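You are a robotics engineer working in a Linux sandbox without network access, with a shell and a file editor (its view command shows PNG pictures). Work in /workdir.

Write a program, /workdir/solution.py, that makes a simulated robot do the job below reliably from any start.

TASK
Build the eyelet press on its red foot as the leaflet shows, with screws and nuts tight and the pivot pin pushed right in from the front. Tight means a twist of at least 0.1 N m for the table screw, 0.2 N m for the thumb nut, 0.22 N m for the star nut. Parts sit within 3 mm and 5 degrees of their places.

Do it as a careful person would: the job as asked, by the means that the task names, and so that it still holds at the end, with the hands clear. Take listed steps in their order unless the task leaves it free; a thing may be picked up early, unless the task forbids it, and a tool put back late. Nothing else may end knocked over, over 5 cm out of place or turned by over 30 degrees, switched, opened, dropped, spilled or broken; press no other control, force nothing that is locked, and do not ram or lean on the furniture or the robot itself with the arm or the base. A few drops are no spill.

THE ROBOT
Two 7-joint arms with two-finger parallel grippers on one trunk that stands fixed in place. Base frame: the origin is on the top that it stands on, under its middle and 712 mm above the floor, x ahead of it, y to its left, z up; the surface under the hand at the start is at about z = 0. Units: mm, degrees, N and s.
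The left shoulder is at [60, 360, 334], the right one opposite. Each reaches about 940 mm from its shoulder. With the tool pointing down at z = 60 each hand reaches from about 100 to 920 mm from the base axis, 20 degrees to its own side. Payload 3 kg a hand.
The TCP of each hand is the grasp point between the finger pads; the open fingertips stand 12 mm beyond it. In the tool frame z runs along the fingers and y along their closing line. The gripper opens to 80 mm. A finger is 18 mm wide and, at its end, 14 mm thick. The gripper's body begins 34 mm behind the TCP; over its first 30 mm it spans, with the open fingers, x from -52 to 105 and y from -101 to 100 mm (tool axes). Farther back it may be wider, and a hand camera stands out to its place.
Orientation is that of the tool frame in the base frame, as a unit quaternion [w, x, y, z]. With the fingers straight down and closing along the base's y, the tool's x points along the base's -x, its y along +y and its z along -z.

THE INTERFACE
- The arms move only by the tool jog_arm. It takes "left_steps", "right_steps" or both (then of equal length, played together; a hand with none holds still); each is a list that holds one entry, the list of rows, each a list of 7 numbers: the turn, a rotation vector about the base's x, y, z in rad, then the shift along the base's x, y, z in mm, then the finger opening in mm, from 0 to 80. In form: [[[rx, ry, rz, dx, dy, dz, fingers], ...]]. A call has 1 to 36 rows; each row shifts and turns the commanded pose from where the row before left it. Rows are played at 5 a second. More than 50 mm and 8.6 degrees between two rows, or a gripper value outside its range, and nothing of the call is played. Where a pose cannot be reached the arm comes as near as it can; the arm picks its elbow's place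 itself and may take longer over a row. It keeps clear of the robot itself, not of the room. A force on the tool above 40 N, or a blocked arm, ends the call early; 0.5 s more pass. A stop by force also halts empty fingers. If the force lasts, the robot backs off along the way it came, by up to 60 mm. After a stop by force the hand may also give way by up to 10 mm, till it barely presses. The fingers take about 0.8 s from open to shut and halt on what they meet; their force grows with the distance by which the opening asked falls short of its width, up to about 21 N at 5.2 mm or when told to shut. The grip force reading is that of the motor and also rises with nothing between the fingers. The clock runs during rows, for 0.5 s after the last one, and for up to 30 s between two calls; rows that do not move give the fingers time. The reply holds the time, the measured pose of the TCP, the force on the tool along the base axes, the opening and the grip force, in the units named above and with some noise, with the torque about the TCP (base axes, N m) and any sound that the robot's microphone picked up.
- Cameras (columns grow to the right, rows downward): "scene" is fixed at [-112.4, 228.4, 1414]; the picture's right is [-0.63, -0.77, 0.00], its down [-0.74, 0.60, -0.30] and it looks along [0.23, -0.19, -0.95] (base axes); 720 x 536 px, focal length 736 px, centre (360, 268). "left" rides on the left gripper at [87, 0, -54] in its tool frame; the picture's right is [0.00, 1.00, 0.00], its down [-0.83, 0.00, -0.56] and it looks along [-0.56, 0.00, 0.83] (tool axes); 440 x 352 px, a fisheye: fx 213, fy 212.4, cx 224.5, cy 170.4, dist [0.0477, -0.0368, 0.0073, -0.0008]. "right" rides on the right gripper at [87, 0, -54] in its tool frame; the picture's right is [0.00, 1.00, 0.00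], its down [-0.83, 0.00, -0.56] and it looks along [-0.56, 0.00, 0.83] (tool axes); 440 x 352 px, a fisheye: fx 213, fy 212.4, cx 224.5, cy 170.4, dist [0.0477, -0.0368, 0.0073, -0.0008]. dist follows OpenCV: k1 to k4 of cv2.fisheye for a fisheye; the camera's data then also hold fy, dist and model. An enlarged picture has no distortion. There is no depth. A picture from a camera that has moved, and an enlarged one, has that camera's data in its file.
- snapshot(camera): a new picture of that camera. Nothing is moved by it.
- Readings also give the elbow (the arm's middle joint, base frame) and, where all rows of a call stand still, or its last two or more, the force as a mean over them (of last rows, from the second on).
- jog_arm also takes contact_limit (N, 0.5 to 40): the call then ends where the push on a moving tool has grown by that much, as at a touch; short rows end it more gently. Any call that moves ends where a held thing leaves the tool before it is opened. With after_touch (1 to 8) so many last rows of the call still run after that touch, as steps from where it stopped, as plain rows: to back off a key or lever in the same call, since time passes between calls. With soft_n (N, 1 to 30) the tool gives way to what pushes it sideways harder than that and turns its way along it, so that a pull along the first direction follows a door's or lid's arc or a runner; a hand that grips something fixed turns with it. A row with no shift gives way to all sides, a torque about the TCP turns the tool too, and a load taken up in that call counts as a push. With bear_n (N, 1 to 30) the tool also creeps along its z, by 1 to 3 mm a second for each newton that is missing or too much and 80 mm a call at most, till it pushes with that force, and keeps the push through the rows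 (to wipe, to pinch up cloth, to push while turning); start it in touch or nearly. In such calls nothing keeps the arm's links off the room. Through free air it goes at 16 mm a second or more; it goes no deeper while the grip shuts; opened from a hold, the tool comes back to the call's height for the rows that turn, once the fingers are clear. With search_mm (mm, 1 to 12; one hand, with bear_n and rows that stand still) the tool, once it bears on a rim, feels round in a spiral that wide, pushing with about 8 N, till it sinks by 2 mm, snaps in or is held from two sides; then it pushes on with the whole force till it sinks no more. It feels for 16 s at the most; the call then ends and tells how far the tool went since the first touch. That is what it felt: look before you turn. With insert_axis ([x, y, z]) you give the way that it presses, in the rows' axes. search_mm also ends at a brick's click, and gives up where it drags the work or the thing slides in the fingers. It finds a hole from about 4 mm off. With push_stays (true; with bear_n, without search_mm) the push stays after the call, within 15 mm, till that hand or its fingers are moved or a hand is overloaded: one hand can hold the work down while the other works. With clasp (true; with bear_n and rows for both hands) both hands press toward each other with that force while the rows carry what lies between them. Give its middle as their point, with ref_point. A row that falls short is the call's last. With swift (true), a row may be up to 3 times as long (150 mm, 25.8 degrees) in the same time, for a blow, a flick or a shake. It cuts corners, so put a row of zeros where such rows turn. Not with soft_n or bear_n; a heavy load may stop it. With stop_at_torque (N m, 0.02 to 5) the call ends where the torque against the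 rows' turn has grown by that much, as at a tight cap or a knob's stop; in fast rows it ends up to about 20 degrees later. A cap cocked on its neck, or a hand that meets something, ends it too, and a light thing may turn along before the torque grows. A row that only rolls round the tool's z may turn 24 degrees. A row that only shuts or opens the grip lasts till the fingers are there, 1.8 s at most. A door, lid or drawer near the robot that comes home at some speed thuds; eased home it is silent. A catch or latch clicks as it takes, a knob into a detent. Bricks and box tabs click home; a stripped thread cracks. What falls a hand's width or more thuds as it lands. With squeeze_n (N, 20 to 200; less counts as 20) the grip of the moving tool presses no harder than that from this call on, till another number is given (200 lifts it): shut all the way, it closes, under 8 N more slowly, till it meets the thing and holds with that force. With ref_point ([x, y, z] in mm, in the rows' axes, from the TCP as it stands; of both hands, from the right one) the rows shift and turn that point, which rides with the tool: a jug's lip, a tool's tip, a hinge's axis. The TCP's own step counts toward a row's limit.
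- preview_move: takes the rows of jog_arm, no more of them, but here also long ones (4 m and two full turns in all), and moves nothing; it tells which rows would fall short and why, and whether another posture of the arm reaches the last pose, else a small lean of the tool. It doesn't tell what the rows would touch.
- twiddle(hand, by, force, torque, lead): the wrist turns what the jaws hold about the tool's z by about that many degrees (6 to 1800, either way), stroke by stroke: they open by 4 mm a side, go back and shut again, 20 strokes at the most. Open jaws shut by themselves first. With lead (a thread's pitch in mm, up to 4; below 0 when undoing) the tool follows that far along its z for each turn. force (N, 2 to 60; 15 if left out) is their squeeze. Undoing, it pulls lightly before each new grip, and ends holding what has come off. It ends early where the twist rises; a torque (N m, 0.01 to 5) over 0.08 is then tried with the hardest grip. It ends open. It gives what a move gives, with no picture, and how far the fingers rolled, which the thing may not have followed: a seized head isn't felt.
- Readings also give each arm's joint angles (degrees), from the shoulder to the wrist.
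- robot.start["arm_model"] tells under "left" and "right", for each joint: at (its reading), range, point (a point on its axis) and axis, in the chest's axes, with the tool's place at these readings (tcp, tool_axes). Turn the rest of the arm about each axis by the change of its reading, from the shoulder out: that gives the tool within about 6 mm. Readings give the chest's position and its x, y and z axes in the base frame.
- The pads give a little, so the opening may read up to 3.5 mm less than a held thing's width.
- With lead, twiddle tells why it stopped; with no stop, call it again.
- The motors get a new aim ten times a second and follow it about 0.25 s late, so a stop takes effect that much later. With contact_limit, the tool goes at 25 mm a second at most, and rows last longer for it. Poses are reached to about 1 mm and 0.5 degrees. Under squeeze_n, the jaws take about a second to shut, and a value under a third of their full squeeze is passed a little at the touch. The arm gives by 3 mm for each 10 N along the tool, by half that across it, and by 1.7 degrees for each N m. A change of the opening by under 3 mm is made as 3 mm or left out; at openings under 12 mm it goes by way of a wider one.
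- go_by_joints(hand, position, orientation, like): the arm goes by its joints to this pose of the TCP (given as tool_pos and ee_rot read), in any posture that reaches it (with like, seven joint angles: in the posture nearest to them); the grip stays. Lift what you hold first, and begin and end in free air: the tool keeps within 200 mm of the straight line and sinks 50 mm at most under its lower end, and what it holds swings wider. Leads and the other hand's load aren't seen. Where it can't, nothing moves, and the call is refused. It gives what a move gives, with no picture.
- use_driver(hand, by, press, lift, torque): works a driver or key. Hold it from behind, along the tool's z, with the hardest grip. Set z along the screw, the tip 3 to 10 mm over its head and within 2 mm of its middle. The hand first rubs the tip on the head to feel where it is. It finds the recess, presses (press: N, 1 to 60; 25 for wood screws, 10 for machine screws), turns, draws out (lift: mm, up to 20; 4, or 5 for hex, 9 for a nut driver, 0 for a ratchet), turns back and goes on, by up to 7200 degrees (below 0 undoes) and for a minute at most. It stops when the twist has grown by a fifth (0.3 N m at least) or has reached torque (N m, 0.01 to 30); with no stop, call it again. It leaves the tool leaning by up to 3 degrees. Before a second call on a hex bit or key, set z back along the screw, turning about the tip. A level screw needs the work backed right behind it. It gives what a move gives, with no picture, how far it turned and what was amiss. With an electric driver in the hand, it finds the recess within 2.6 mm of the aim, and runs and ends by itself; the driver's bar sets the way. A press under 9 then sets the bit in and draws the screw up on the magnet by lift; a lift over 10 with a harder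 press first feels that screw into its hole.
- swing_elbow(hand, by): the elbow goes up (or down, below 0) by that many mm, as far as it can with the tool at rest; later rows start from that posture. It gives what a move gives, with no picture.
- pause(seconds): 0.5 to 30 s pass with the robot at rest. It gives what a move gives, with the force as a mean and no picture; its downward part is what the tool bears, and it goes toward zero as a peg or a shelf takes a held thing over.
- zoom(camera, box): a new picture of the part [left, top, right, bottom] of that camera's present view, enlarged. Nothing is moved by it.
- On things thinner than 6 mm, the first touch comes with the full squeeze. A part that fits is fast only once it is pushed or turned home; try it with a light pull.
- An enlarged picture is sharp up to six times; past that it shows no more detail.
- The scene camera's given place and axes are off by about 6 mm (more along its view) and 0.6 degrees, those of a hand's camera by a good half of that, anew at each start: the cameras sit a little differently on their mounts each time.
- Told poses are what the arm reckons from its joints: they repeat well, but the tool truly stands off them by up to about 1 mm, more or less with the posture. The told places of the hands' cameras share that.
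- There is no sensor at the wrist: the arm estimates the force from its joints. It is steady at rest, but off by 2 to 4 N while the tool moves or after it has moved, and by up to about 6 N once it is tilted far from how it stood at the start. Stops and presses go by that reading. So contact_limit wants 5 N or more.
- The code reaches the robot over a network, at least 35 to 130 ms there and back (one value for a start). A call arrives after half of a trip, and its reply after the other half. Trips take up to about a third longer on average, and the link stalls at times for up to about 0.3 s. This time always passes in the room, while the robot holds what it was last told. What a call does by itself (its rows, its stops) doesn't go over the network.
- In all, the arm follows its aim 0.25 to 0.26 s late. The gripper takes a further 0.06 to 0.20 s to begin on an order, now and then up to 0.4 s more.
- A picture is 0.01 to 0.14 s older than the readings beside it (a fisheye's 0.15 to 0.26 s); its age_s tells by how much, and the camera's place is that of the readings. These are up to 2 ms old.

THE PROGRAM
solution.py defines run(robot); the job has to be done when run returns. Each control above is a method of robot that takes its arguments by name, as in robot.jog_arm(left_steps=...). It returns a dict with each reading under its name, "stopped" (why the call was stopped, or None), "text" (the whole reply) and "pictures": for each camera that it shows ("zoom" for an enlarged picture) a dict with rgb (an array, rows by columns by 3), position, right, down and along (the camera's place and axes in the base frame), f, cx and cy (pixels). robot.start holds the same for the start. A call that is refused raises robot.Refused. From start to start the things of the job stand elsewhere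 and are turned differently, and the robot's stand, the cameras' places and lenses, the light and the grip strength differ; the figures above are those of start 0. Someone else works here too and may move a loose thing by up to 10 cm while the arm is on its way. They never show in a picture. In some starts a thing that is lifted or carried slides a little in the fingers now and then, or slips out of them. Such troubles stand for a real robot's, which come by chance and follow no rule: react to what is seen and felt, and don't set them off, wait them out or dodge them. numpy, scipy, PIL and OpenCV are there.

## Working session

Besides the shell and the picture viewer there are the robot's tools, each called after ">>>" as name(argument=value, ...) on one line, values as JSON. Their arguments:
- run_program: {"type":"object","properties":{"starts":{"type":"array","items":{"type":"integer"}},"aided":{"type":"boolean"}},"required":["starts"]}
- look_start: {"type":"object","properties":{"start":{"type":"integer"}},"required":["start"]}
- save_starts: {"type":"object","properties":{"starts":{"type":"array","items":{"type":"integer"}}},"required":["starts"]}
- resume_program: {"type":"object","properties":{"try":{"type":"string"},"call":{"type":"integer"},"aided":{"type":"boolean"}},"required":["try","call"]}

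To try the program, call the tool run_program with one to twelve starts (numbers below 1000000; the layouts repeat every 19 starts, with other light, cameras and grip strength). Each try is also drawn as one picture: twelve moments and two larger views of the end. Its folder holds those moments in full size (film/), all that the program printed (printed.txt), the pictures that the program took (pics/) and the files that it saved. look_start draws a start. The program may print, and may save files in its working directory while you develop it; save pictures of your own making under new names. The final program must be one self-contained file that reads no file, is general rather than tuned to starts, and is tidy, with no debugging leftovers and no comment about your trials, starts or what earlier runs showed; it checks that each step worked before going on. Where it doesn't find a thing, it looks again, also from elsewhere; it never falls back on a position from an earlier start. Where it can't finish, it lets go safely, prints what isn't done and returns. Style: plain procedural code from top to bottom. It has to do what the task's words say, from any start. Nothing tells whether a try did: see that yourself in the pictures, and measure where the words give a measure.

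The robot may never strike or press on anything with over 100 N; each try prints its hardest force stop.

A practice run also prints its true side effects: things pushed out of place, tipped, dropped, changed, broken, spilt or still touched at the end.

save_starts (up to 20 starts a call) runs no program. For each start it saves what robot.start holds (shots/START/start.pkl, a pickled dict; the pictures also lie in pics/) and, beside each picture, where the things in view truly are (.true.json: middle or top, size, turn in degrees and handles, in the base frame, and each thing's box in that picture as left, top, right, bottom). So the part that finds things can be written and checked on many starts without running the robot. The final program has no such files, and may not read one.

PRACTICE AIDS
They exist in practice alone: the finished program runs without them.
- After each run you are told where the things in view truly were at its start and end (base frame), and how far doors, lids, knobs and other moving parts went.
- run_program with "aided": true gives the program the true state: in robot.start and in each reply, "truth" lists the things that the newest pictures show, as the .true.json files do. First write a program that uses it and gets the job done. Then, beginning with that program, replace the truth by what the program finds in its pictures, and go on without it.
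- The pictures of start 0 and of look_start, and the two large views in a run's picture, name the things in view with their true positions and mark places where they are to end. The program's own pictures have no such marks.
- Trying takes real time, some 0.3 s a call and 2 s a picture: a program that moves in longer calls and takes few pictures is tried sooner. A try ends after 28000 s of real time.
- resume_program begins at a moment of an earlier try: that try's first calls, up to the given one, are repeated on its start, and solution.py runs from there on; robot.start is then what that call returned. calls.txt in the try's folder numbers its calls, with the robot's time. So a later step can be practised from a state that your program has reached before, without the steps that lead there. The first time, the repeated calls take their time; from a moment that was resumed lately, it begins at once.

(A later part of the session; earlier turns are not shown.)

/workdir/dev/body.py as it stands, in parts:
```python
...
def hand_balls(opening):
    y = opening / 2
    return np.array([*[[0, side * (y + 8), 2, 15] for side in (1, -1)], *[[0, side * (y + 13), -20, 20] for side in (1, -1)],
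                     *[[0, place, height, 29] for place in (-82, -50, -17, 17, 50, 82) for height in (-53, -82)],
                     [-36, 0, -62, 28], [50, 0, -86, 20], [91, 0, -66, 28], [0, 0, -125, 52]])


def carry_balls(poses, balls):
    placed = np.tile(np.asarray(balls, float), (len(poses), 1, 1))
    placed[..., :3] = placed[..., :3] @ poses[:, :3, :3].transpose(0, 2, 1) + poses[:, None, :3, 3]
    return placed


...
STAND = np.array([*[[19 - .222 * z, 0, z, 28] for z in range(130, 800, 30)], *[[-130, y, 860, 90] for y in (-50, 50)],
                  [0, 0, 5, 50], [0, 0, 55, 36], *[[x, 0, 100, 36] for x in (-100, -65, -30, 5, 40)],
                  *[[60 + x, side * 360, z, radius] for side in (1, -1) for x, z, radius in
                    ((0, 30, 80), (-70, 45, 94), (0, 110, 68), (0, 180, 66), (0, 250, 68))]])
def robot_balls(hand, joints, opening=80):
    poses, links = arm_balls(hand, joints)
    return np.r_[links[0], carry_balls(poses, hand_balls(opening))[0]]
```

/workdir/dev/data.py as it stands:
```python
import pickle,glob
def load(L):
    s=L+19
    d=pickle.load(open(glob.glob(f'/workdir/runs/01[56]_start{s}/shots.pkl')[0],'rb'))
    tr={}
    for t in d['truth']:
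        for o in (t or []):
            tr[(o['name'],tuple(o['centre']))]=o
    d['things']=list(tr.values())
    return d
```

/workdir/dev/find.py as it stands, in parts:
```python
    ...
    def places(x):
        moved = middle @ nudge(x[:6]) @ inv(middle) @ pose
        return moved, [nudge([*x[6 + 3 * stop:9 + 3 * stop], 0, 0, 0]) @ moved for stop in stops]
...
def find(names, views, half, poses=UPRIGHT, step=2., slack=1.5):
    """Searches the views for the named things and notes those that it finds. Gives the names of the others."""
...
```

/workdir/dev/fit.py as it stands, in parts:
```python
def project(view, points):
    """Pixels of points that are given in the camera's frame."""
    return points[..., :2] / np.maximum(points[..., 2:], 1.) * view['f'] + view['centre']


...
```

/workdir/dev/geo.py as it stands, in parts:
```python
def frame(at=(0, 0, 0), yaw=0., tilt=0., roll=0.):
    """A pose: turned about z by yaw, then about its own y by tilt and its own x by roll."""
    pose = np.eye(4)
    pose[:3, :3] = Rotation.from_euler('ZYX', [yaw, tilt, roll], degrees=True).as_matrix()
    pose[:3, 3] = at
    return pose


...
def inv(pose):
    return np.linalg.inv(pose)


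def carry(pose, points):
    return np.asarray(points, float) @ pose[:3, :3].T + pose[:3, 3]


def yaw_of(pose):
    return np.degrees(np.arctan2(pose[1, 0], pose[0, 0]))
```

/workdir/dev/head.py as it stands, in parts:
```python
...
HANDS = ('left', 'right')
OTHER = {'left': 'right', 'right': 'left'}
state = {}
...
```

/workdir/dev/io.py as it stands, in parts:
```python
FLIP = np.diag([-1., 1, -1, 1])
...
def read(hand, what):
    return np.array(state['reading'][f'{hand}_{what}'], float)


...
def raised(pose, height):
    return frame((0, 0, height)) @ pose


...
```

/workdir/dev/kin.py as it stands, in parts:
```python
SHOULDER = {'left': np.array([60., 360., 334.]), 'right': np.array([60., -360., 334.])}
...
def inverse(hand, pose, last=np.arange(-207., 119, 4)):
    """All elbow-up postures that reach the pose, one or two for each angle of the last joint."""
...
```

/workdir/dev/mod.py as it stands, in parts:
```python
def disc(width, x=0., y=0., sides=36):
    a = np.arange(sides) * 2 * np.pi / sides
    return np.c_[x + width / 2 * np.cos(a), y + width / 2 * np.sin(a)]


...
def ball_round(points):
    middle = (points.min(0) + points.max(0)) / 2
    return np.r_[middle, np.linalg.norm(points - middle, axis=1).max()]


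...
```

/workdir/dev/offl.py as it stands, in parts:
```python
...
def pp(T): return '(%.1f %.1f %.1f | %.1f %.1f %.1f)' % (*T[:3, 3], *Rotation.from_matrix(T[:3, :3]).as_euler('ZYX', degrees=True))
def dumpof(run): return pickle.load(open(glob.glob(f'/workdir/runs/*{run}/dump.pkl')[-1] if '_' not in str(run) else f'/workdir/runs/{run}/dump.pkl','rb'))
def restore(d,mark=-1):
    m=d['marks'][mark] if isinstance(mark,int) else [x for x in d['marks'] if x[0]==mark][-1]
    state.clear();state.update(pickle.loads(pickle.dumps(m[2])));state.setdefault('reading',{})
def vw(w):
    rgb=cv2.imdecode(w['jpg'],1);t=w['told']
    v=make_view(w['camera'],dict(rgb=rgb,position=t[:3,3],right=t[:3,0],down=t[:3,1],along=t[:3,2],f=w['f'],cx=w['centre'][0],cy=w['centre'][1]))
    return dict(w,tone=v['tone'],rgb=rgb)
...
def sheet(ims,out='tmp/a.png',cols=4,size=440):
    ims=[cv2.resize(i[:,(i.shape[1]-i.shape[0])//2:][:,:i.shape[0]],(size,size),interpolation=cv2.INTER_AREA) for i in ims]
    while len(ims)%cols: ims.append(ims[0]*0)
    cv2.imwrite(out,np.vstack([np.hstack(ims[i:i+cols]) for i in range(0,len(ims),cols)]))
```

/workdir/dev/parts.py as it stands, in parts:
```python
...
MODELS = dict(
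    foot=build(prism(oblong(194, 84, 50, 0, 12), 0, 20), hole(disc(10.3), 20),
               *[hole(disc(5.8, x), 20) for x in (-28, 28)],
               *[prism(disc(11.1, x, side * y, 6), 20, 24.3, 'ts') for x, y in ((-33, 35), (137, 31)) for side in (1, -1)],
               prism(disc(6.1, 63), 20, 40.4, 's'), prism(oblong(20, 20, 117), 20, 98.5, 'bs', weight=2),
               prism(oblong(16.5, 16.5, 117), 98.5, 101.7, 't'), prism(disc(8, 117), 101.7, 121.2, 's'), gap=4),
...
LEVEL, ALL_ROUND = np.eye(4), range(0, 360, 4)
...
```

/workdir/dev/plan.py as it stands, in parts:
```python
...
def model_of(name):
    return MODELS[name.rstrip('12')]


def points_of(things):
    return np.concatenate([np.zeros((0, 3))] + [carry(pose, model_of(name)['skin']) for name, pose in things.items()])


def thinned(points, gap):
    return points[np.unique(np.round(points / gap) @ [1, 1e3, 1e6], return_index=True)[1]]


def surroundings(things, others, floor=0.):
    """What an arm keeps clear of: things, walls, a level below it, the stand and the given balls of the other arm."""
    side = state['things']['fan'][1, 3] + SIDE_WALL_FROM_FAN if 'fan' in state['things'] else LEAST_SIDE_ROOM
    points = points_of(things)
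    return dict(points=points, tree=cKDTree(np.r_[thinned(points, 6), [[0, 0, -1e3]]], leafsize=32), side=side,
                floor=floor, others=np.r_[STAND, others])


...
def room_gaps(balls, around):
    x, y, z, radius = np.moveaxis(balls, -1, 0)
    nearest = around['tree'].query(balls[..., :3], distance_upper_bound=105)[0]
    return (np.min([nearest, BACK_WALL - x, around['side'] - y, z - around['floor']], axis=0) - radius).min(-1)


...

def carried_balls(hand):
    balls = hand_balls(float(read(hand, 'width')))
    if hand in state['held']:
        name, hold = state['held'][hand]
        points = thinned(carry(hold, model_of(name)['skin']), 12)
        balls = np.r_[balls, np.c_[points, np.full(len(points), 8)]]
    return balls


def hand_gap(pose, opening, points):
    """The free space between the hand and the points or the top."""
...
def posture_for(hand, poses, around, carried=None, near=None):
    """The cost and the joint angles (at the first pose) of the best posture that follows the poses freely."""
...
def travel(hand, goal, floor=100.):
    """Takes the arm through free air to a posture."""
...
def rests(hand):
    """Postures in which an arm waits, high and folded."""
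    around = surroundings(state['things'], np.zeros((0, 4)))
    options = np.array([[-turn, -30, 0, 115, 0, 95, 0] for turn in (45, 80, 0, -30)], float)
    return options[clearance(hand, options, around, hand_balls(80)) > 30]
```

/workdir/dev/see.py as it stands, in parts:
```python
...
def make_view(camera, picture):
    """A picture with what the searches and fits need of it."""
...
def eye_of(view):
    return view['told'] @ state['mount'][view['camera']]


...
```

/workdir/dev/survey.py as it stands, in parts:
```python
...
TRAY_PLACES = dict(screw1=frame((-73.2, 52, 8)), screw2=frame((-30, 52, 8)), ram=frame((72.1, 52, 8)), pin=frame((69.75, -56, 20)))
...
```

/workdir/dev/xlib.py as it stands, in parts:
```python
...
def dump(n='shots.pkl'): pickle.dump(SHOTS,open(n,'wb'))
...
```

View /workdir/start0/pics/000_scene.png

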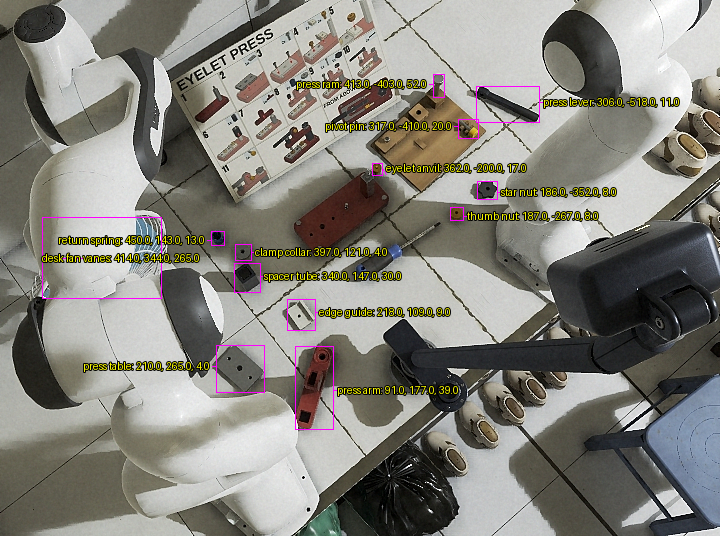

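```bash
cd /workdir && cat runs/017_start0/printed.txt | head -60; cat runs/017_start0/log.txt | cut -c1-200 | tail -50; cat dev/xlib.py; cat dev/y.py
```

```text
[6 6s] park left 425.00  -> None cpu 0.0
[7 9s] park right 425.00  -> None cpu 0.0
[31 14s] visit left (340.0 290.0 520.0 | 180.0 -20.0 180.0) 425.00  -> True cpu 0.0
[46 19s] visit left (340.0 20.0 520.0 | 180.0 -20.0 180.0) 425.00  -> True cpu 0.0
[61 22s] park left 425.00  -> None cpu 0.0
[64 27s] visit right (340.0 -190.0 520.0 | 180.0 -20.0 180.0) 425.00  -> True cpu 0.0
[80 32s] visit right (340.0 -480.0 520.0 | 180.0 -20.0 180.0) 425.00  -> True cpu 0.0
[95 36s] park right 425.00  -> None cpu 0.0
[95 36s] find [foot] <67> 120 {slack=7} -> [] cpu 7.1
[95 36s] find [leaflet fan] <10> 330 {step=6 slack=7} -> [] cpu 2.5
[95 36s] park right  -> None cpu 0.0
[98 50s] visit left (324.6 -73.6 168.4 | 90.2 -0.0 180.0)  -> True cpu 0.0
[103 55s] visit left (324.6 -73.6 248.4 | -179.8 0.0 180.0)  -> True cpu 0.0
[108 63s] visit left (324.6 -73.6 168.4 | -89.8 0.0 -180.0)  -> True cpu 0.0
[112 67s] visit left (324.6 -73.6 248.4 | 0.2 -0.0 -180.0)  -> True cpu 0.0
[114 67s] calibrate left [<view> <view> <view> <view> <view> <view> <view> <view>] 8  -> 0.69 cpu 0.2
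[116 73s] park left  -> None cpu 0.0
[119 78s] visit right (324.1 -75.0 168.4 | 90.2 -0.0 180.0)  -> True cpu 0.0
[124 83s] visit right (324.1 -75.0 248.4 | -179.8 0.0 180.0)  -> True cpu 0.0
[128 87s] visit right (324.1 -75.0 168.4 | -89.8 0.0 -180.0)  -> True cpu 0.0
[132 91s] visit right (324.1 -75.0 248.4 | 0.2 -0.0 -180.0)  -> True cpu 0.0
[134 91s] calibrate right [<view> <view> <view> <view> <view> <view> <view> <view>] 8  -> 0.70 cpu 0.2
[134 91s] calibrate scene [<view>] 0.01  -> 0.64 cpu 0.0
[134 91s] find <12> <67> 120  -> [] cpu 28.2
[134 91s] foot (333.2 -35.1 -1.6 | -89.5 0.0 0.0)
[134 91s] leaflet (481.6 -136.9 -0.6 | -5.0 0.0 -0.0)
[134 91s] fan (451.0 348.3 -0.3 | 9.5 -0.0 -0.0)
[134 91s] star (186.5 -352.0 -0.7 | -2.6 -0.0 0.0)
[134 91s] table (208.4 265.2 0.9 | 10.3 -0.0 -0.0)
[134 91s] collar (395.2 121.7 0.6 | 0.0 0.0 -0.0)
[134 91s] tube (338.3 148.0 0.6 | -2.2 0.0 0.0)
[134 91s] thumb (186.9 -267.2 -1.0 | 0.0 0.0 -0.0)
[134 91s] anvil (361.2 -198.3 0.7 | 0.0 -0.0 -0.0)
[134 91s] guide (216.5 109.6 0.1 | 87.2 -0.0 0.0)
[134 91s] lever (360.9 -493.4 11.7 | 23.7 -1.7 0.1)
[134 91s] driver (200.8 -128.9 12.5 | -94.6 2.2 -0.1)
[134 91s] tray (354.1 -334.9 0.4 | -84.3 0.0 0.0)
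[134 91s] arm (123.2 128.9 0.1 | 125.9 -0.0 0.0)
[134 91s] spring (447.7 144.0 0.2 | -0.0 -0.0 -0.0)
[134 91s] screw1 (398.5 -256.9 8.4 | -84.3 0.0 0.0)
[134 91s] screw2 (402.8 -299.8 8.4 | -84.3 0.0 0.0)
[134 91s] ram (413.0 -401.4 8.4 | -84.3 0.0 0.0)
[134 91s] pin (305.3 -409.9 20.4 | -84.3 0.0 0.0)
[134 91s] left (2.2 -0.9 0.4 | -0.1 -0.0 0.1)
[134 91s] right (-1.2 2.0 -4.8 | -0.0 -0.1 0.2)
[134 91s] scene (1.0 2.1 -4.2 | -0.6 -0.1 -0.3)
[134 91s] MARK end
[134 91s] real 119 cpu 44
import numpy as np, pickle, time, cv2
from scipy.spatial.transform import Rotation as Rot
np.set_printoptions(precision=2,suppress=True,linewidth=150)
def quatR(q): return Rot.from_quat([q[1],q[2],q[3],q[0]]).as_matrix()
def rz(a): return Rot.from_euler('z',a,degrees=True).as_matrix()
def ry(a): return Rot.from_euler('y',a,degrees=True).as_matrix()
def rx(a): return Rot.from_euler('x',a,degrees=True).as_matrix()
def down(yaw,tilt=0,roll=0): return rz(yaw)@ry(tilt)@rx(roll)@np.diag([-1.,1,-1])
S={'cam0':{'left': {'position': [519.8, 185.2, 362.9], 'right': [0.001, 1.0, -0.0002], 'down': [0.8271, -0.0007, 0.5621], 'along': [0.5621, -0.0007, -0.8271], 'f': 213.0, 'cx': 224.5, 'cy': 170.4, 'fy': 212.4, 'dist': [0.0477, -0.0368, 0.0073, -0.0008], 'model': 'fisheye', 'age_s': 0.23}, 'right': {'position': [483.3, -372.5, 394.6], 'right': [-0.001, 1.0, -0.0006], 'down': [0.8272, 0.0012, 0.5619], 'along': [0.5619, 0.0001, -0.8272], 'f': 213.0, 'cx': 224.5, 'cy': 170.4, 'fy': 212.4, 'dist': [0.0477, -0.0368, 0.0073, -0.0008], 'model': 'fisheye', 'age_s': 0.221}, 'scene': {'position': [-112.4, 228.4, 1414.0], 'right': [-0.633, -0.7741, 0.0], 'down': [-0.7391, 0.6043, -0.2976], 'along': [0.2303, -0.1884, -0.9547], 'f': 736.3, 'cx': 360.0, 'cy': 268.0, 'age_s': 0.031}}}
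SHOTS=[]
def init(robot):
    S['robot']=robot; S.update({k:v for k,v in robot.start.items()}); S['w']={'left':80,'right':80}
def call(name,**kw):
    r=getattr(S['robot'],name)(**kw)
    S.update({k:v for k,v in r.items()}); return r
def pos(h): return np.array(S[h+'_tool_pos'])
def rot(h): return quatR(S[h+'_ee_rot'])
def jog(h,rows,**kw):
    return call('jog_arm',**{h+'_steps':[[[float(x) for x in r] for r in rows]]},**kw)
def go(h,p,R=None,w=None,step=40,settle=3,**kw):
    if w is not None: S['w'][h]=w
    w=S['w'][h]
    p0=pos(h);R0=rot(h)
    if R is None: R=R0
    rv=Rot.from_matrix(R@R0.T).as_rotvec();d=np.array(p)-p0
    n=int(max(1,np.ceil(np.linalg.norm(d)/step),np.ceil(np.degrees(np.linalg.norm(rv))/8)))
    rows=[[*(rv/n),*(d/n),w]]*n+[[0]*6+[w]]*settle
    for i in range(0,len(rows),36):
        r=jog(h,rows[i:i+36],**kw)
        if r['stopped']: break
    e=np.linalg.norm(pos(h)-p)
    if e>2 or r['stopped']: print('go',h,np.array(p),'->',pos(h),r['stopped'],[k for k in r if 'short' in k and print(r[k])])
    return r
def fish(cam,X):
    A=np.array([cam['right'],cam['down'],cam['along']]);q=(np.atleast_2d(X)-cam['position'])@A.T
    r=np.hypot(q[:,0],q[:,1])+1e-9;t=np.arctan2(r,q[:,2]);k=cam['dist']
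    td=t*(1+k[0]*t**2+k[1]*t**4+k[2]*t**6+k[3]*t**8)
    return np.c_[cam['f']*td*q[:,0]/r+cam['cx'],cam['fy']*td*q[:,1]/r+cam['cy']]
def shot(h,X,rad,tag=''):
    cam=dict(S['robot'].start['pictures'][h]) if 'cam0' not in S else dict(S['cam0'][h])
    if h=='scene':
        A=np.array([cam['right'],cam['down'],cam['along']]);q=A@(np.array(X)-cam['position'])
        c=q[:2]/q[2]*cam['f']+[cam['cx'],cam['cy']];s=rad*cam['f']/q[2]
    else:
        R=rot(h);cam['position']=pos(h)+R@[87,0,-54]
        cam['right']=R@[0,1,0];cam['down']=R@[-.829,0,-.559];cam['along']=R@[-.559,0,.829]
        c=fish(cam,X)[0];s=rad*cam['f']/np.linalg.norm(np.array(X)-cam['position'])
    W,H=(720,536) if h=='scene' else (440,352)
    if not(5<c[0]<W-5 and 5<c[1]<H-5): return
    if h!='scene' and c[1]>270: return
    box=[float(max(0,c[0]-s)),float(max(0,c[1]-s)),float(min(W,c[0]+s)),float(min(H,c[1]+s))]
    try: r=S['robot'].zoom(camera=h,box=box)
    except S['robot'].Refused as e: print('refused',box,e); return
    p=dict(r['pictures']['zoom']);p['tag']=tag;p['hand']=h
    if h!='scene': p['tp']=pos(h);p['tR']=rot(h);p['w']=S[h+'_width'];p['q']=S[h+'_joint angles']
    SHOTS.append(p);return p
def dump(n='shots.pkl'): pickle.dump(SHOTS,open(n,'wb'))
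def pose(p,R):
    T=np.eye(4);T[:3,:3]=R;T[:3,3]=p;return T
def gj(h,p,R,like=None):
    Q=inverse(h,pose(p,R))
    if not len(Q): print('no IK',h,p); return
    cur=np.array(S[h+'_joint angles'])
    if like is None:
        sk=forward(h,Q)[1]
        c=np.abs(sk['axis4'][:,2])*100+0.1*np.abs(Q-cur).max(1)+np.abs(Q[:,2])*.2
        like=Q[np.argmin(c)]
    x,y,z,w=Rot.from_matrix(R).as_quat();t=time.time();c0=S['clock']
    try: r=call('go_by_joints',hand=h,position=[float(v) for v in p],orientation=[w,x,y,z],like=[float(v) for v in like])
    except S['robot'].Refused as e: print('gj refused',h,p,e); return
    print('gj',h,np.array(p),pos(h),'like',like,'got',S[h+'_joint angles'],'sim %.1f real %.1f'%(S['clock']-c0,time.time()-t),r['stopped'],[ (k,r[k]) for k in r if not k.startswith(('left_','right_','chest','clock','text','pict','stopp','truth','right j','left j'))])
    return r
def park(h):
    s=1 if h=='left' else -1
    gj(h,SHOULDER[h]*[1,1,0]+rz(75*s)@[330,0,540],down(75*s-45*s))
Rotation=Rot
FLIP=np.diag([-1.,1,-1,1])
def tool(at,yaw=0,tilt=0,roll=0): return frame(at,yaw,tilt,roll)@FLIP
def now(h): return pose(pos(h),rot(h))
def brief(r,h):
    t=r['text']
    keep=[l for l in t.split('\n') if not l.startswith(('left_','right_','chest','clock'))]
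    print('   clock',r['clock'],'pos',pos(h),'F',S[h+'_ft_force'],'Tq',S[h+'_ft_torque'],'w',S[h+'_width'],S[h+'_grip_force'],'|',' / '.join(keep))
def line(h,T,step=30,fix=2,**kw):
    r=go(h,T[:3,3],T[:3,:3],step=step,**kw)
    for i in range(fix):
        if r['stopped'] or np.linalg.norm(pos(h)-T[:3,3])<.2: break
        r=go(h,T[:3,3],T[:3,:3],step=step,settle=2)
    if fix: print('   line err',pos(h)-T[:3,3],np.degrees(Rot.from_matrix(rot(h)@T[:3,:3].T).as_rotvec()))
    return r
def up(T,z): return frame([0,0,z])@T
def travel(h,T,high=230,w=None):
    if w is not None: S['w'][h]=w
    if pos(h)[2]<high-2: line(h,up(now(h),high-pos(h)[2]),fix=0,settle=0)
    A=up(T,high-T[2,3]); hops(h,A)
    line(h,A,fix=0,settle=0)
def grip(h,w,**kw):
    S['w'][h]=w; r=jog(h,[[0]*6+[w]]*3,**kw); brief(r,h); return r
def pick(h,T,w,**kw):
    travel(h,T,w=w); line(h,up(T,15),fix=0); line(h,T,step=8); grip(h,0,**kw); line(h,up(now(h),40),step=10,fix=0); shot(h,pos(h)-[0,0,15],45,'held')
def lower(h,dz,limit=6,step=2,**kw):
    n=int(np.ceil(abs(dz)/step)); r=jog(h,[[0,0,0,0,0,-dz/n,S['w'][h]]]*n,contact_limit=limit,**kw); brief(r,h); return r
def bear(h,n,rows=8,**kw):
    r=jog(h,[[0]*6+[S['w'][h]]]*rows,bear_n=n,**kw); brief(r,h); return r
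def peek(h,X,rad,tag,lift=45):
    line(h,up(now(h),lift),fix=0,w=70,settle=5); shot(h,X,rad,tag)
FOOT=frame([333.46,-35.27,0],-89.9); TRAY=frame([353.84,-336.4,0],-84.33)
def F(x,y,z): return carry(FOOT,[x,y,z])

def best(h,A):
    Q=inverse(h,A); cur=np.array(S[h+'_joint angles']); sk=forward(h,Q)[1]
    return Q[np.argmin(np.abs(sk['axis4'][:,2])*60+0.05*np.abs(Q-cur).max(1)+np.abs(Q[:,2])*.2+np.maximum(0,15-joint_room(Q))*4)]
def hops(h,A,like=None):
    like=best(h,A) if like is None else like; cur=np.array(S[h+'_joint angles'])
    n=int(np.ceil((np.abs(like-cur)/[50,50,60,60,90,90,200]).max()))
    for k in range(1,n+1):
        q=cur+(like-cur)*k/n; T=forward(h,q)[0][0]; gj(h,T[:3,3],T[:3,:3],q)
def roll(h,deg,n,**kw):
    z=rot(h)[:,2]; return jog(h,[[*(z*np.radians(deg/n)),0,0,0,S['w'][h]]]*n,**kw)
```

```bash
cd /workdir && export OMP_NUM_THREADS=1 OPENBLAS_NUM_THREADS=1 && ls -la runs/00[2-9]*/ runs/01[0-4]*/ | grep -v calls.txt | grep -E "pkl|runs" ; cat > tmp/t2.py <<'E'
exec(open('dev/offl.py').read())
for r in ('005_start0','006_start0','004_start0','007_start0'):
    for f in glob.glob(f'runs/{r}/*.pkl'):
        S=pickle.load(open(f,'rb'))
        print(f,len(S), [(i,s.get('tag')) for i,s in enumerate(S) if 'driv' in str(s.get('tag')) or 'leaf' in str(s.get('tag'))] if isinstance(S,list) else '')
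E
python tmp/t2.py
```

```text
runs/002_start0/:
runs/003_start0/:
runs/004_start0/:
-rw-r--r--  1 agent agent 7539630 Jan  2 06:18 shots.pkl
runs/005_start0/:
runs/006_start0/:
-rw-r--r--  1 agent agent 21511065 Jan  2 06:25 shots.pkl
runs/007_start0/:
-rw-r--r--  1 agent agent 8139970 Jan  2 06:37 shots.pkl
runs/008_start0/:
runs/009_start0/:
-rw-r--r--  1 agent agent 3488659 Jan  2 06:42 shots.pkl
runs/010_start0/:
runs/011_start0/:
runs/012_start0/:
-rw-r--r--  1 agent agent 4651473 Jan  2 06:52 shots.pkl
runs/013_start0/:
-rw-r--r--  1 agent agent 6395731 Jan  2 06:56 shots.pkl
runs/014_start0/:
runs/006_start0/shots.pkl 37 []
runs/004_start0/shots.pkl 9 []
runs/007_start0/shots.pkl 14 []
```

```bash
cd /workdir && export OMP_NUM_THREADS=1 OPENBLAS_NUM_THREADS=1 && cat > tmp/t2.py <<'E'
exec(open('dev/offl.py').read())
S=pickle.load(open('runs/006_start0/shots.pkl','rb'))
print([(i,s.get('tag')) for i,s in enumerate(S)])
ims=[]
for r in ('017_start0','017_start36'):
    d=dumpof(r);restore(d)
    print(r,pp(state['things'].get('driver',np.eye(4))))
    if 'driver' not in state['things']: continue
    T=state['things']['driver']
    for w in d['views']:
        v=vw(w);u=project(v,carry(inv(eye_of(v))@T,[[-110,0,0],[10,0,0]]))
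        if (u>0).all() and (u<v['size']).all() and np.linalg.norm(u[0]-u[1])>110:
            c=u.mean(0);h=np.linalg.norm(u[0]-u[1])*.6
            im=cv2.getRectSubPix(v['rgb'],(int(2*h),int(2*h)),tuple(c))[:,:,::-1]
            ims.append(cv2.resize((255*(im/255.)**.6).astype(np.uint8),(440,440),interpolation=cv2.INTER_CUBIC))
print(len(ims))
sheet(ims[:12])
E
python tmp/t2.py
```

```text
[(0, 'lbase'), (1, 'mast'), (2, 'mast'), (3, 'mast'), (4, 'mast'), (5, 'lbase'), (6, 'lbase'), (7, 'fan'), (8, 'pin'), (9, 'screw'), (10, 'ram'), (11, 'tray'), (12, 'anvil'), (13, 'pin'), (14, 'screw'), (15, 'ram'), (16, 'tray'), (17, 'lever'), (18, 'pin'), (19, 'lever'), (20, 'leverhead'), (21, 'screw'), (22, 'anvil'), (23, 'star'), (24, 'thumb'), (25, 'pin'), (26, 'star'), (27, 'thumb'), (28, 'lever'), (29, 'arm'), (30, 'fork'), (31, 'table'), (32, 'arm'), (33, 'fork'), (34, 'arm'), (35, 'fork'), (36, 'bush')]
017_start0 (200.8 -128.9 12.5 | -94.6 2.2 -0.1)
017_start36 (197.6 -301.3 11.9 | -83.4 2.8 -0.1)
13
```

View /workdir/tmp/a.png

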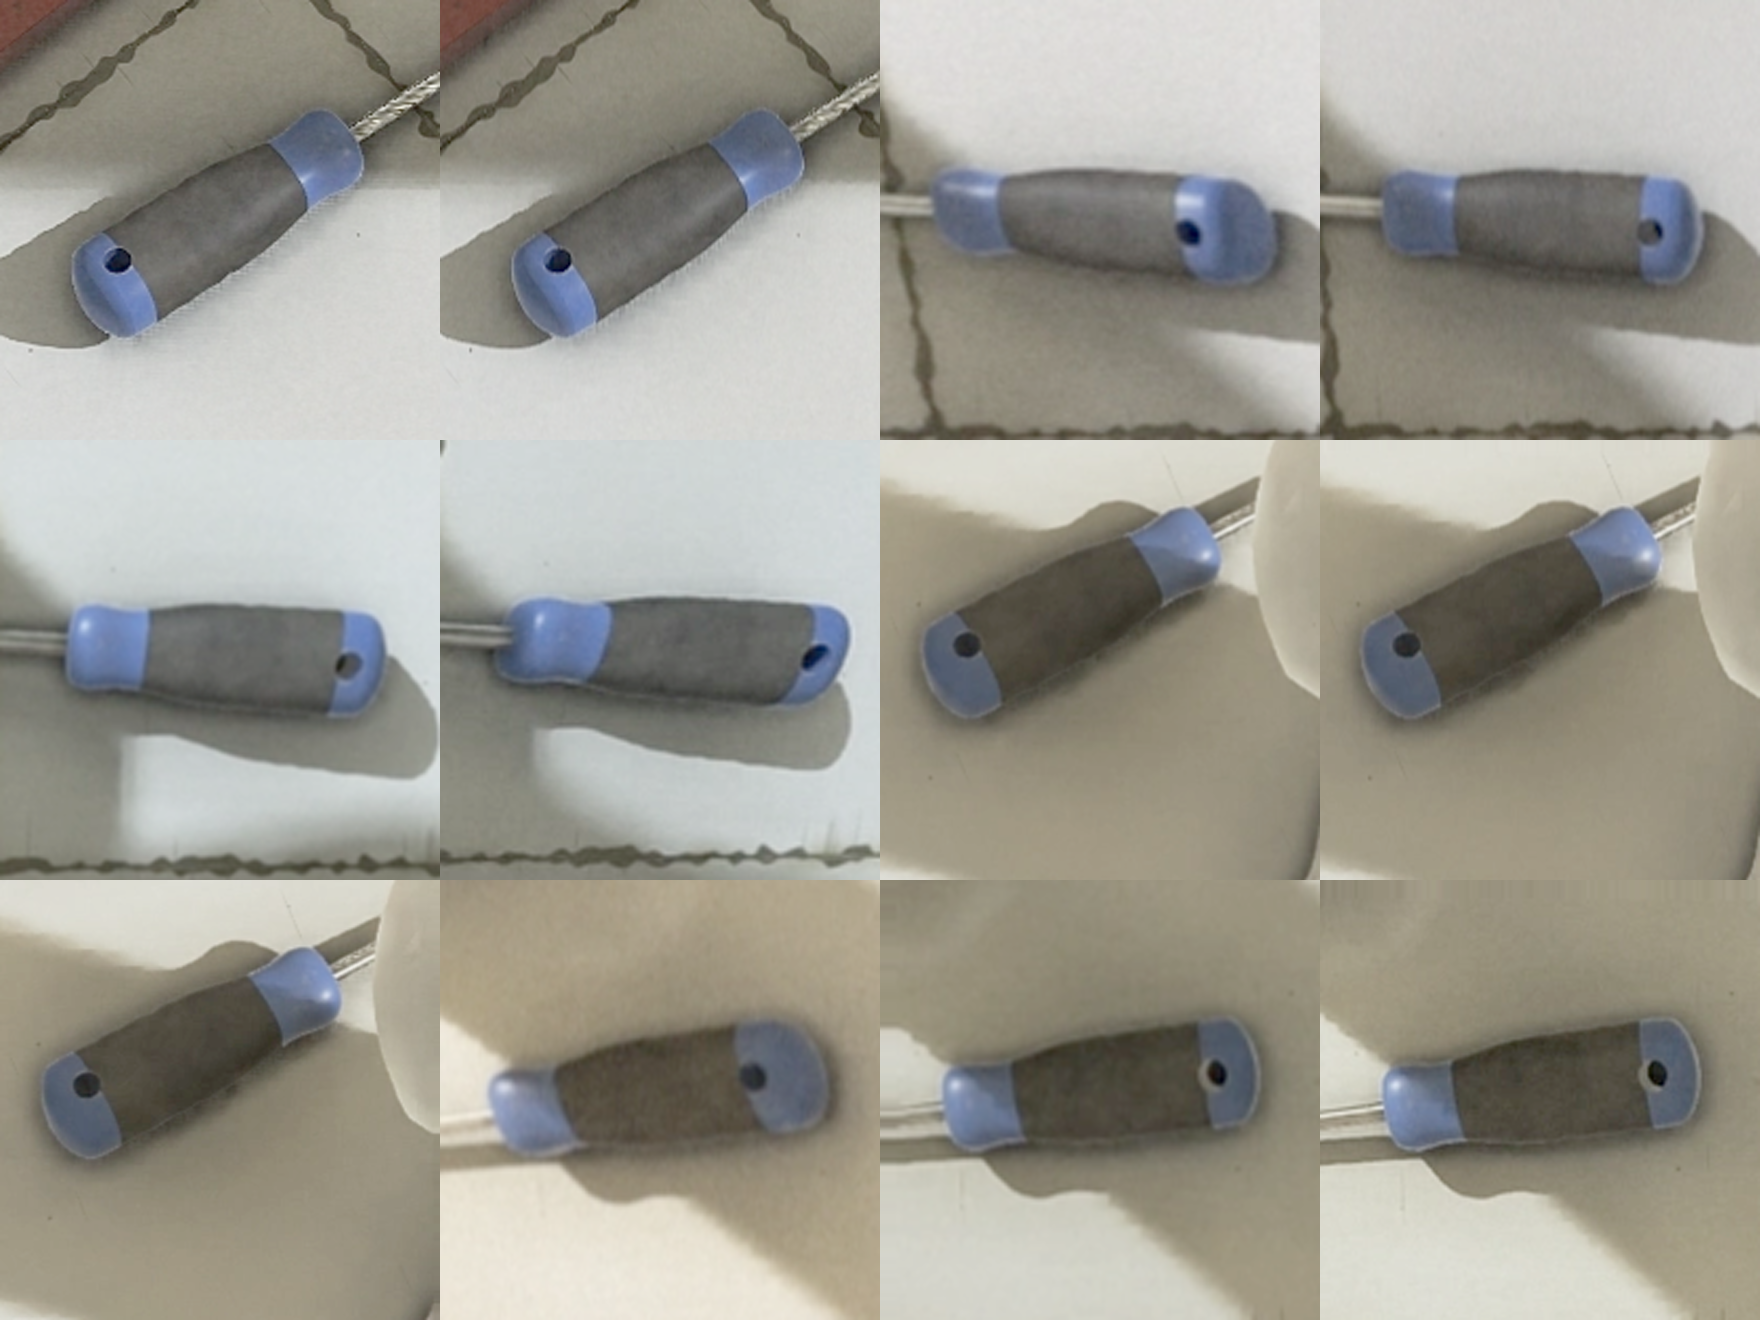

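```bash
cd /workdir/dev && cat > grasp.py <<'E'
ANY_WAY, FOUR_WAYS, TWO_WAYS = range(0, 360, 15), (0, 90, 180, 270), (0, 180)
# The turns about z that leave a thing the same; one way if it isn't listed.
SAME = dict(table=TWO_WAYS, tube=FOUR_WAYS, star=range(0, 360, 60),
            **dict.fromkeys(('screw', 'anvil', 'thumb', 'spring', 'collar', 'ram'), ANY_WAY))
# Where a thing is gripped: x, y, height of the fingertips, yaws, width, drawback.
GRIPS = dict(table=[(0, 0, 1.5, (0,), 54, 0)], screw=[(0, 0, 15, (0,), 11, 0)], anvil=[(0, 0, 21.5, (0,), 20, 0)],
             guide=[(0, 0, 1.5, TWO_WAYS, 48, 0), (-8, 0, 1.5, TWO_WAYS, 48, 1)], thumb=[(0, 0, 8.5, (0,), 25.8, 0)],
             tube=[(0, 0, 46, (0,), 32, 0)], arm=[(50, 0, 58, (180,), 25.4, 0), (50, 0, 58, (0,), 25.4, 2)],
             spring=[(0, 0, 10, (0,), 22.6, 0)], collar=[(0, 0, 1.2, (0,), 32, 0)], ram=[(0, 0, 80, (0,), 22, 0)],
             star=[(0, 0, 6, (0,), 34, 0), (0, 0, 6, (30,), 38, 4)], lever=[(-62, 0, -6, TWO_WAYS, 11.8, 0)],
             pin=[(0, -11, -10, (90, 270), 19, 0)], driver=[(-20, 0, -11, TWO_WAYS, 26.5, 0)])
TILTS = {0: 0, 15: 4, -15: 5, 30: 8, -30: 10, 45: 14, -45: 18}
PLAY = 12.


def kind(name):
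    return name.rstrip('12')


def grips_of(name):
    """Rows of drawback, the tool's pose in the thing's frame, and width; the best first."""
    rows = []
    for x, y, tips, yaws, width, drawback in GRIPS[kind(name)]:
        for tilt, cost in TILTS.items():
            height = tips + 12 * np.cos(np.radians(tilt)) + 10 * abs(np.sin(np.radians(tilt)))
            rows += [(drawback + cost, frame((x, y, height), yaw, tilt) @ FLIP, width) for yaw in yaws]
    return sorted(rows, key=lambda row: row[0])


def equals(name, pose):
    return [pose @ frame(yaw=yaw) for yaw in SAME.get(kind(name), (0,))]


def load_balls(name, hold):
    points = thinned(carry(hold, model_of(name)['skin']), 12)
    return np.c_[points, np.full(len(points), 8)]


def above(pose, balls, around):
    """The lowest pose over this one from which the arm can travel."""
    poses = np.array([raised(pose, height) for height in range(40, 320, 20)])
    gaps = room_gaps(carry_balls(poses, balls), dict(around, floor=100.))
    return poses[np.minimum(gaps, 28).argmax()]


def scenes_for(hand, things):
    """For each posture in which the other arm may wait: a cost, that posture, and the surroundings."""
    around, waits = surroundings(things, np.zeros((0, 4))), rests(OTHER[hand])
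    return [(min(3, 3 * index), wait, dict(around, others=np.r_[STAND, robot_balls(OTHER[hand], wait)]))
            for index, wait in enumerate(waits)]


def reach(hand, name, places, grip, width, scenes, extra=(LEVEL,), limit=np.inf):
    """The best way to have the gripped thing at one of the places, and moved from it by each of the extra poses."""
    points, own = scenes[0][2]['points'], model_of(name)['skin']
    points = points[np.linalg.norm((points - places[0][:3, 3])[:, :2], axis=1) < 300]
    balls, best, options = np.r_[hand_balls(width), load_balls(name, inv(grip))], dict(cost=limit), []
    if hand_gap(raised(grip, 100), width + PLAY, own + [0, 0, 100]) < 1.5:
        return best
    for place in places:
        poses = [place @ move @ grip for move in extra]
        if poses[0][2, 2] < -.6 and len(inverse(hand, poses[0])):
            way = [*poses, *[raised(poses[0], height) for height in (12, 30, 60, 100)]]
            gap = min(hand_gap(pose, width + PLAY, points) for pose in way)
            if gap > 2:
                options.append(((max(0, 11 - gap) / 3) ** 2, place, poses))
    for cost, place, poses in sorted(options, key=lambda option: option[0]):
        top = above(poses[0], balls, scenes[0][2])
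        for more, wait, around in scenes:
            if cost + more < best['cost']:
                effort, joints = posture_for(hand, [top, *poses], around, balls)
                if cost + more + effort < best['cost']:
                    best = dict(cost=cost + more + effort, hand=hand, place=place, grip=grip, width=width, top=top,
                                joints=joints, wait=wait)
    return best


def plan_move(name, start, goals, extra=(LEVEL,), steepest=45):
    """The best way to grip the thing so that it can be set down at one of the goals, or None."""
    things = {other: pose for other, pose in state['things'].items() if other != name}
    scenes, best, least = {hand: scenes_for(hand, things) for hand in HANDS}, None, 80.
    for drawback, grip, width in grips_of(name):
        for hand in HANDS if -grip[2, 2] > np.cos(np.radians(steepest + 1)) else ():
            if drawback + 1 < least:
                taking = reach(hand, name, equals(name, start), grip, width, scenes[hand], limit=least - drawback)
                if 'hand' in taking:
                    spent = drawback + taking['cost']
                    setting = reach(hand, name, goals, grip, width, scenes[hand], extra, least - spent)
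                    if 'hand' in setting:
                        best, least = dict(taking, total=spent + setting['cost']), spent + setting['cost']
    return best


def free_spots(name):
    """Places on the top with room round them, that both hands reach; the roomiest first."""
    others = points_of({other: pose for other, pose in state['things'].items() if other != name})
    tree = cKDTree(np.r_[thinned(others, 8)[:, :2], disc(160)])
    spots = np.array([[x, y] for x in range(140, 520, 20) for y in range(-420, 421, 20)], float)
    ranges = np.array([np.linalg.norm(spots - SHOULDER[hand][:2], axis=1) for hand in HANDS])
    room = tree.query(spots)[0] - ball_round(model_of(name)['skin'] * [1, 1, 0])[3]
    merit = np.minimum(room, 90) - .5 * np.maximum(0, 320 - ranges.min(0)) - .1 * np.maximum(0, ranges.max(0) - 600)
    chosen = []
    for index in np.argsort(-merit):
        if room[index] > 15 and len(chosen) < 5 and all(np.linalg.norm(spots[index] - spot) > 70 for spot in chosen):
            chosen.append(spots[index])
    return chosen
E
python - <<'E'
import re
p='/workdir/dev/plan.py';s=open(p).read()
s=s.replace('''def carried_balls(hand):
    balls = hand_balls(float(read(hand, 'width')))
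    if hand in state['held']:
        name, hold = state['held'][hand]
        points = thinned(carry(hold, model_of(name)['skin']), 12)
        balls = np.r_[balls, np.c_[points, np.full(len(points), 8)]]
    return balls
''','''def load_balls(name, hold):
    points = thinned(carry(hold, model_of(name)['skin']), 12)
    return np.c_[points, np.full(len(points), 8)]


def carried_balls(hand):
    balls = hand_balls(float(read(hand, 'width')))
    return np.r_[balls, load_balls(*state['held'][hand])] if hand in state['held'] else balls
''')
open(p,'w').write(s)
p='/workdir/dev/grasp.py';s=open(p).read()
s=s.replace('''def load_balls(name, hold):
    points = thinned(carry(hold, model_of(name)['skin']), 12)
    return np.c_[points, np.full(len(points), 8)]


''','')
open(p,'w').write(s)
E
cd /workdir; export OMP_NUM_THREADS=1 OPENBLAS_NUM_THREADS=1; python - <<'E'
import pickle,sys
sys.path.insert(0,'dev')
from data import load
d=load(1);print(d.keys());print([(o['name'],o['centre'],o.get('yaw')) for o in d['things']])
x=pickle.load(open('tmp/det1.pkl','rb'));print(type(x),list(x.keys()) if isinstance(x,dict) else len(x));print(x['foot'] if isinstance(x,dict) else x[0])
print([(k,type(v)) for k,v in d.items()]); print(len(d['shots']) if 'shots' in d else '')
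print(pickle.load(open('tmp/mount.pkl','rb'))[1])
E
```

```text
dict_keys(['full', 'tiles', 'truth', 'q', 'things'])
[('press table', [182.0, 279.0, 4.0], 168.0), ('eyelet anvil', [299.0, -261.0, 25.0], -23.0), ('edge guide', [135.0, 164.0, 9.0], 122.0), ('spacer tube', [544.0, 240.0, 30.0], -148.0), ('press arm', [370.0, 187.0, 39.0], -69.0), ('clamp collar', [261.0, 365.0, 4.0], 90.0), ('return spring', [281.0, 177.0, 13.0], -3.0), ('press ram', [396.0, -317.0, 52.0], -90.0), ('press lever', [522.0, -330.0, 11.0], -156.0), ('pivot pin', [300.0, -314.0, 20.0], -90.0), ('table screw', [396.0, -172.0, 19.0], -90.0), ('table screw', [396.0, -215.0, 19.0], -90.0), ('thumb nut', [156.0, -116.0, 8.0], -33.0), ('star nut', [218.0, -268.0, 8.0], -53.0)]
<class 'dict'> ['foot', 'tray', 'driver', 'table', 'anvil', 'guide', 'thumb', 'tube', 'arm', 'spring', 'collar', 'star', 'lever']
[(np.float64(0.6876632189261414), np.float64(1.0), np.float32(0.53659344), array([[-1.62545320e-04,  9.99999987e-01,  0.00000000e+00,
         3.34692184e+02],
       [-9.99999987e-01, -1.62545320e-04,  0.00000000e+00,
         6.50376551e+01],
       [ 0.00000000e+00,  0.00000000e+00,  1.00000000e+00,
        -1.04318290e+00],
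       [ 0.00000000e+00,  0.00000000e+00,  0.00000000e+00,
         1.00000000e+00]]), 9), (np.float64(0.0417714950396919), np.float64(1.0), np.float32(0.25283602), array([[-4.07402514e-02,  9.99169771e-01,  0.00000000e+00,
         5.01190512e+02],
       [-9.99169771e-01, -4.07402514e-02,  0.00000000e+00,
         5.07815330e+01],
       [ 0.00000000e+00,  0.00000000e+00,  1.00000000e+00,
        -1.20013203e-01],
       [ 0.00000000e+00,  0.00000000e+00,  0.00000000e+00,
         1.00000000e+00]]), 15), (np.float64(0.012303010652754371), np.float64(1.0), np.float32(0.22959457), array([[ 1.96805433e-01,  9.80442564e-01,  0.00000000e+00,
         5.04605012e+02],
       [-9.80442564e-01,  1.96805433e-01,  0.00000000e+00,
         4.42098730e+01],
       [ 0.00000000e+00,  0.00000000e+00,  1.00000000e+00,
         8.37678917e-02],
       [ 0.00000000e+00,  0.00000000e+00,  0.00000000e+00,
         1.00000000e+00]]), 15), (np.float64(0.022159641161242926), np.float64(1.0), np.float32(0.22618607), array([[-5.86155715e-02,  9.98280629e-01,  0.00000000e+00,
         4.94379507e+02],
       [-9.98280629e-01, -5.86155715e-02,  0.00000000e+00,
        -1.04622047e+02],
       [ 0.00000000e+00,  0.00000000e+00,  1.00000000e+00,
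        -3.13670890e-01],
       [ 0.00000000e+00,  0.00000000e+00,  0.00000000e+00,
         1.00000000e+00]]), 14), (np.float64(0.02649159259614659), np.float64(1.0), np.float32(0.22455414), array([[-4.00307681e-02,  9.99198448e-01,  0.00000000e+00,
         4.80321019e+02],
       [-9.99198448e-01, -4.00307681e-02,  0.00000000e+00,
        -1.07075911e+02],
       [ 0.00000000e+00,  0.00000000e+00,  1.00000000e+00,
         3.30762722e-01],
       [ 0.00000000e+00,  0.00000000e+00,  0.00000000e+00,
         1.00000000e+00]]), 14), (np.float64(0.0605103810174849), np.float64(1.0), np.float32(0.21886088), array([[-4.42122952e-03,  9.99990226e-01,  0.00000000e+00,
         4.84624389e+02],
       [-9.99990226e-01, -4.42122952e-03,  0.00000000e+00,
         4.24391442e+01],
       [ 0.00000000e+00,  0.00000000e+00,  1.00000000e+00,
         4.25309230e-01],
       [ 0.00000000e+00,  0.00000000e+00,  0.00000000e+00,
         1.00000000e+00]]), 15)]
[('full', <class 'dict'>), ('tiles', <class 'list'>), ('truth', <class 'list'>), ('q', <class 'dict'>), ('things', <class 'list'>)]

[[ 0.99994988  0.00733523  0.00681389  1.23195076]
 [-0.00727618  0.9999361  -0.00865151 -4.12496511]
 [-0.00687691  0.0086015   0.99993936 -2.67317909]
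 [ 0.          0.          0.          1.        ]]
```

```bash
cd /workdir; export OMP_NUM_THREADS=1 OPENBLAS_NUM_THREADS=1; cat > tmp/mklay.py <<'E'
exec(open('dev/offl.py').read())
sys.path.insert(0,'dev')
from data import load
NAMES={'clamp collar':'collar','table screw':'screw','press ram':'ram','press table':'table','spacer tube':'tube','eyelet anvil':'anvil','star nut':'star','pivot pin':'pin','press arm':'arm','press lever':'lever','thumb nut':'thumb','return spring':'spring','edge guide':'guide'}
M=pickle.load(open('tmp/mount.pkl','rb'));out={}
for L in range(19):
    d=load(L);det=pickle.load(open(f'tmp/det{L}.pkl','rb'))
    th={n:max(det[n],key=lambda e:e[0])[3] for n in ('foot','tray','driver')}
    th['foot'][2,3]=0;th['tray'][2,3]=0
    th['driver']=frame([*th['driver'][:2,3],13],yaw_of(th['driver']),2)
    for o in d['things']:
        n=NAMES.get(o['name'])
        if n in (None,'screw','ram','pin'):
            if n is None: print('   other',o['name'],o['centre'])
            continue
        sk=MODELS[n]['skin'];c=(sk.min(0)+sk.max(0))/2
        th[n]=frame(o['centre'],o['yaw'],-1.3 if n=='lever' else 0)@frame(-c)
    state.clear();state.update(things={},held={},mount=dict(scene=M[L]),reading={})
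    v=make_view('scene',d['full']);v['robot']=(np.zeros((0,18,4)),np.zeros((0,4)))
    vs=[dict(v,aim=np.array([480.,y,130])) for y in (-150,300)]
    miss=find(['leaflet','fan'],vs,330,step=6,slack=3)
    for n in ('leaflet','fan'):
        R=sorted([x for x in state['rated'] if x[1]==n],key=lambda x:-x[0])
        if R: th[n]=R[0][2]
        print(L,n,miss,[(round(x[0],2),pp(x[2])) for x in R[:1]],end=' ')
    print('foot',pp(th['foot']))
    th.update({name: th['tray'] @ place for name, place in TRAY_PLACES.items()})
    out[L]=th
pickle.dump(out,open('tmp/layouts.pkl','wb'))
E
python tmp/mklay.py
```

```text
0 leaflet [] [(np.float64(0.37), '(486.0 -139.8 -1.8 | -5.2 0.0 -0.0)')] 0 fan [] [(np.float64(0.37), '(445.3 348.4 -0.4 | 9.7 -0.0 -0.0)')] foot (334.2 -35.1 0.0 | -89.9 0.0 0.0)
1 leaflet [] [(np.float64(0.41), '(452.0 -11.6 0.2 | -3.9 0.0 -0.0)')] 1 fan [] [(np.float64(0.32), '(450.2 439.8 -0.3 | -0.3 -0.0 0.0)')] foot (334.7 65.0 0.0 | -90.0 0.0 0.0)
2 leaflet [] [(np.float64(0.36), '(445.8 -107.5 -0.2 | -0.1 0.0 -0.0)')] 2 fan [] [(np.float64(0.4), '(452.0 396.3 -0.1 | 11.5 -0.0 0.0)')] foot (334.8 15.2 0.0 | -90.1 0.0 0.0)
3 leaflet [] [(np.float64(0.44), '(477.7 -128.2 -0.2 | -1.7 0.0 0.0)')] 3 fan [] [(np.float64(0.33), '(452.5 394.1 -0.1 | 4.2 -0.0 0.0)')] foot (334.9 15.3 0.0 | -90.1 0.0 0.0)
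4 leaflet [] [(np.float64(0.42), '(485.3 -41.9 0.1 | 0.6 0.0 -0.0)')] 4 fan [] [(np.float64(0.37), '(449.6 442.5 0.5 | 4.5 -0.0 -0.0)')] foot (334.7 65.1 0.0 | -89.9 0.0 0.0)
5 leaflet [] [(np.float64(0.37), '(481.9 -112.0 0.7 | -5.8 0.0 -0.0)')] 5 fan [] [(np.float64(0.4), '(444.1 347.9 -0.8 | 9.6 -0.0 0.0)')] foot (334.1 -34.8 0.0 | -90.0 0.0 0.0)
6 leaflet [] [(np.float64(0.39), '(495.3 -117.8 -0.0 | -4.9 0.0 -0.0)')] 6 fan [] [(np.float64(0.42), '(443.9 348.5 -0.4 | 10.0 -0.0 0.0)')] foot (333.9 -35.6 0.0 | -90.0 0.0 0.0)
7 leaflet ['fan'] [(np.float64(0.45), '(486.7 -138.3 0.7 | -1.4 0.0 0.0)')] 7 fan ['fan'] [(np.float64(0.27), '(447.7 337.2 -0.1 | 5.6 0.0 0.0)')] foot (334.3 -34.7 0.0 | -90.1 0.0 0.0)
8 leaflet [] [(np.float64(0.38), '(470.1 -172.3 -0.5 | -3.3 0.0 -0.0)')] 8 fan [] [(np.float64(0.3), '(451.4 342.9 0.2 | 4.8 -0.0 -0.0)')] foot (333.4 -35.5 0.0 | -90.1 0.0 0.0)
9 leaflet [] [(np.float64(0.39), '(490.9 -154.6 2.2 | -3.1 0.0 -0.0)')] 9 fan [] [(np.float64(0.39), '(450.7 397.0 -0.3 | 5.2 -0.0 -0.0)')] foot (334.0 14.1 0.0 | -89.9 0.0 0.0)
10 leaflet [] [(np.float64(0.43), '(488.5 -66.9 1.9 | 1.8 0.0 0.0)')] 10 fan [] [(np.float64(0.41), '(448.4 440.3 -1.2 | 5.6 -0.0 0.0)')] foot (334.4 64.8 0.0 | -90.0 0.0 0.0)
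11 leaflet [] [(np.float64(0.44), '(470.5 -19.8 0.1 | 0.4 0.0 -0.0)')] 11 fan [] [(np.float64(0.34), '(452.3 443.0 0.1 | 5.2 -0.0 -0.0)')] foot (334.6 64.6 0.0 | -90.1 0.0 0.0)
12 leaflet [] [(np.float64(0.37), '(492.9 -168.7 -1.1 | -3.9 0.0 0.0)')] 12 fan [] [(np.float64(0.33), '(452.4 345.0 0.3 | 8.4 0.0 -0.0)')] foot (334.1 -35.5 0.0 | -90.2 0.0 0.0)
13 leaflet [] [(np.float64(0.36), '(480.3 -148.7 1.3 | 0.7 0.0 -0.0)')] 13 fan [] [(np.float64(0.38), '(452.0 348.3 0.6 | 14.8 0.0 -0.0)')] foot (334.9 -35.1 0.0 | -90.1 0.0 0.0)
14 leaflet [] [(np.float64(0.42), '(490.0 -67.8 1.5 | 0.3 0.0 -0.0)')] 14 fan [] [(np.float64(0.42), '(452.0 441.6 0.5 | 2.6 0.0 0.0)')] foot (334.5 64.6 0.0 | -90.2 0.0 0.0)
15 leaflet [] [(np.float64(0.36), '(488.3 -165.1 0.2 | -0.2 0.0 -0.0)')] 15 fan [] [(np.float64(0.33), '(449.5 342.5 -0.2 | 2.4 -0.0 0.0)')] foot (333.9 -35.4 0.0 | -90.0 0.0 0.0)
   other desk fan vanes [414.0, 544.0, 265.0]
16 leaflet ['fan'] [(np.float64(0.44), '(478.8 -0.7 1.2 | 4.8 0.0 0.0)')] 16 fan ['fan'] [(np.float64(0.18), '(199.3 144.4 0.0 | -3.9 0.0 -0.0)')] foot (335.1 164.2 0.0 | -90.0 0.0 0.0)
17 leaflet [] [(np.float64(0.39), '(482.5 -337.4 0.7 | -0.2 0.0 -0.0)')] 17 fan [] [(np.float64(0.4), '(445.1 150.2 -0.4 | 9.3 -0.0 -0.0)')] foot (334.3 -235.1 0.0 | -90.1 0.0 0.0)
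18 leaflet [] [(np.float64(0.36), '(490.1 -161.9 -0.1 | -2.7 0.0 -0.0)')] 18 fan [] [(np.float64(0.35), '(447.0 346.6 -0.5 | 6.7 -0.0 -0.0)')] foot (334.5 -34.1 0.0 | -89.8 0.0 0.0)
```

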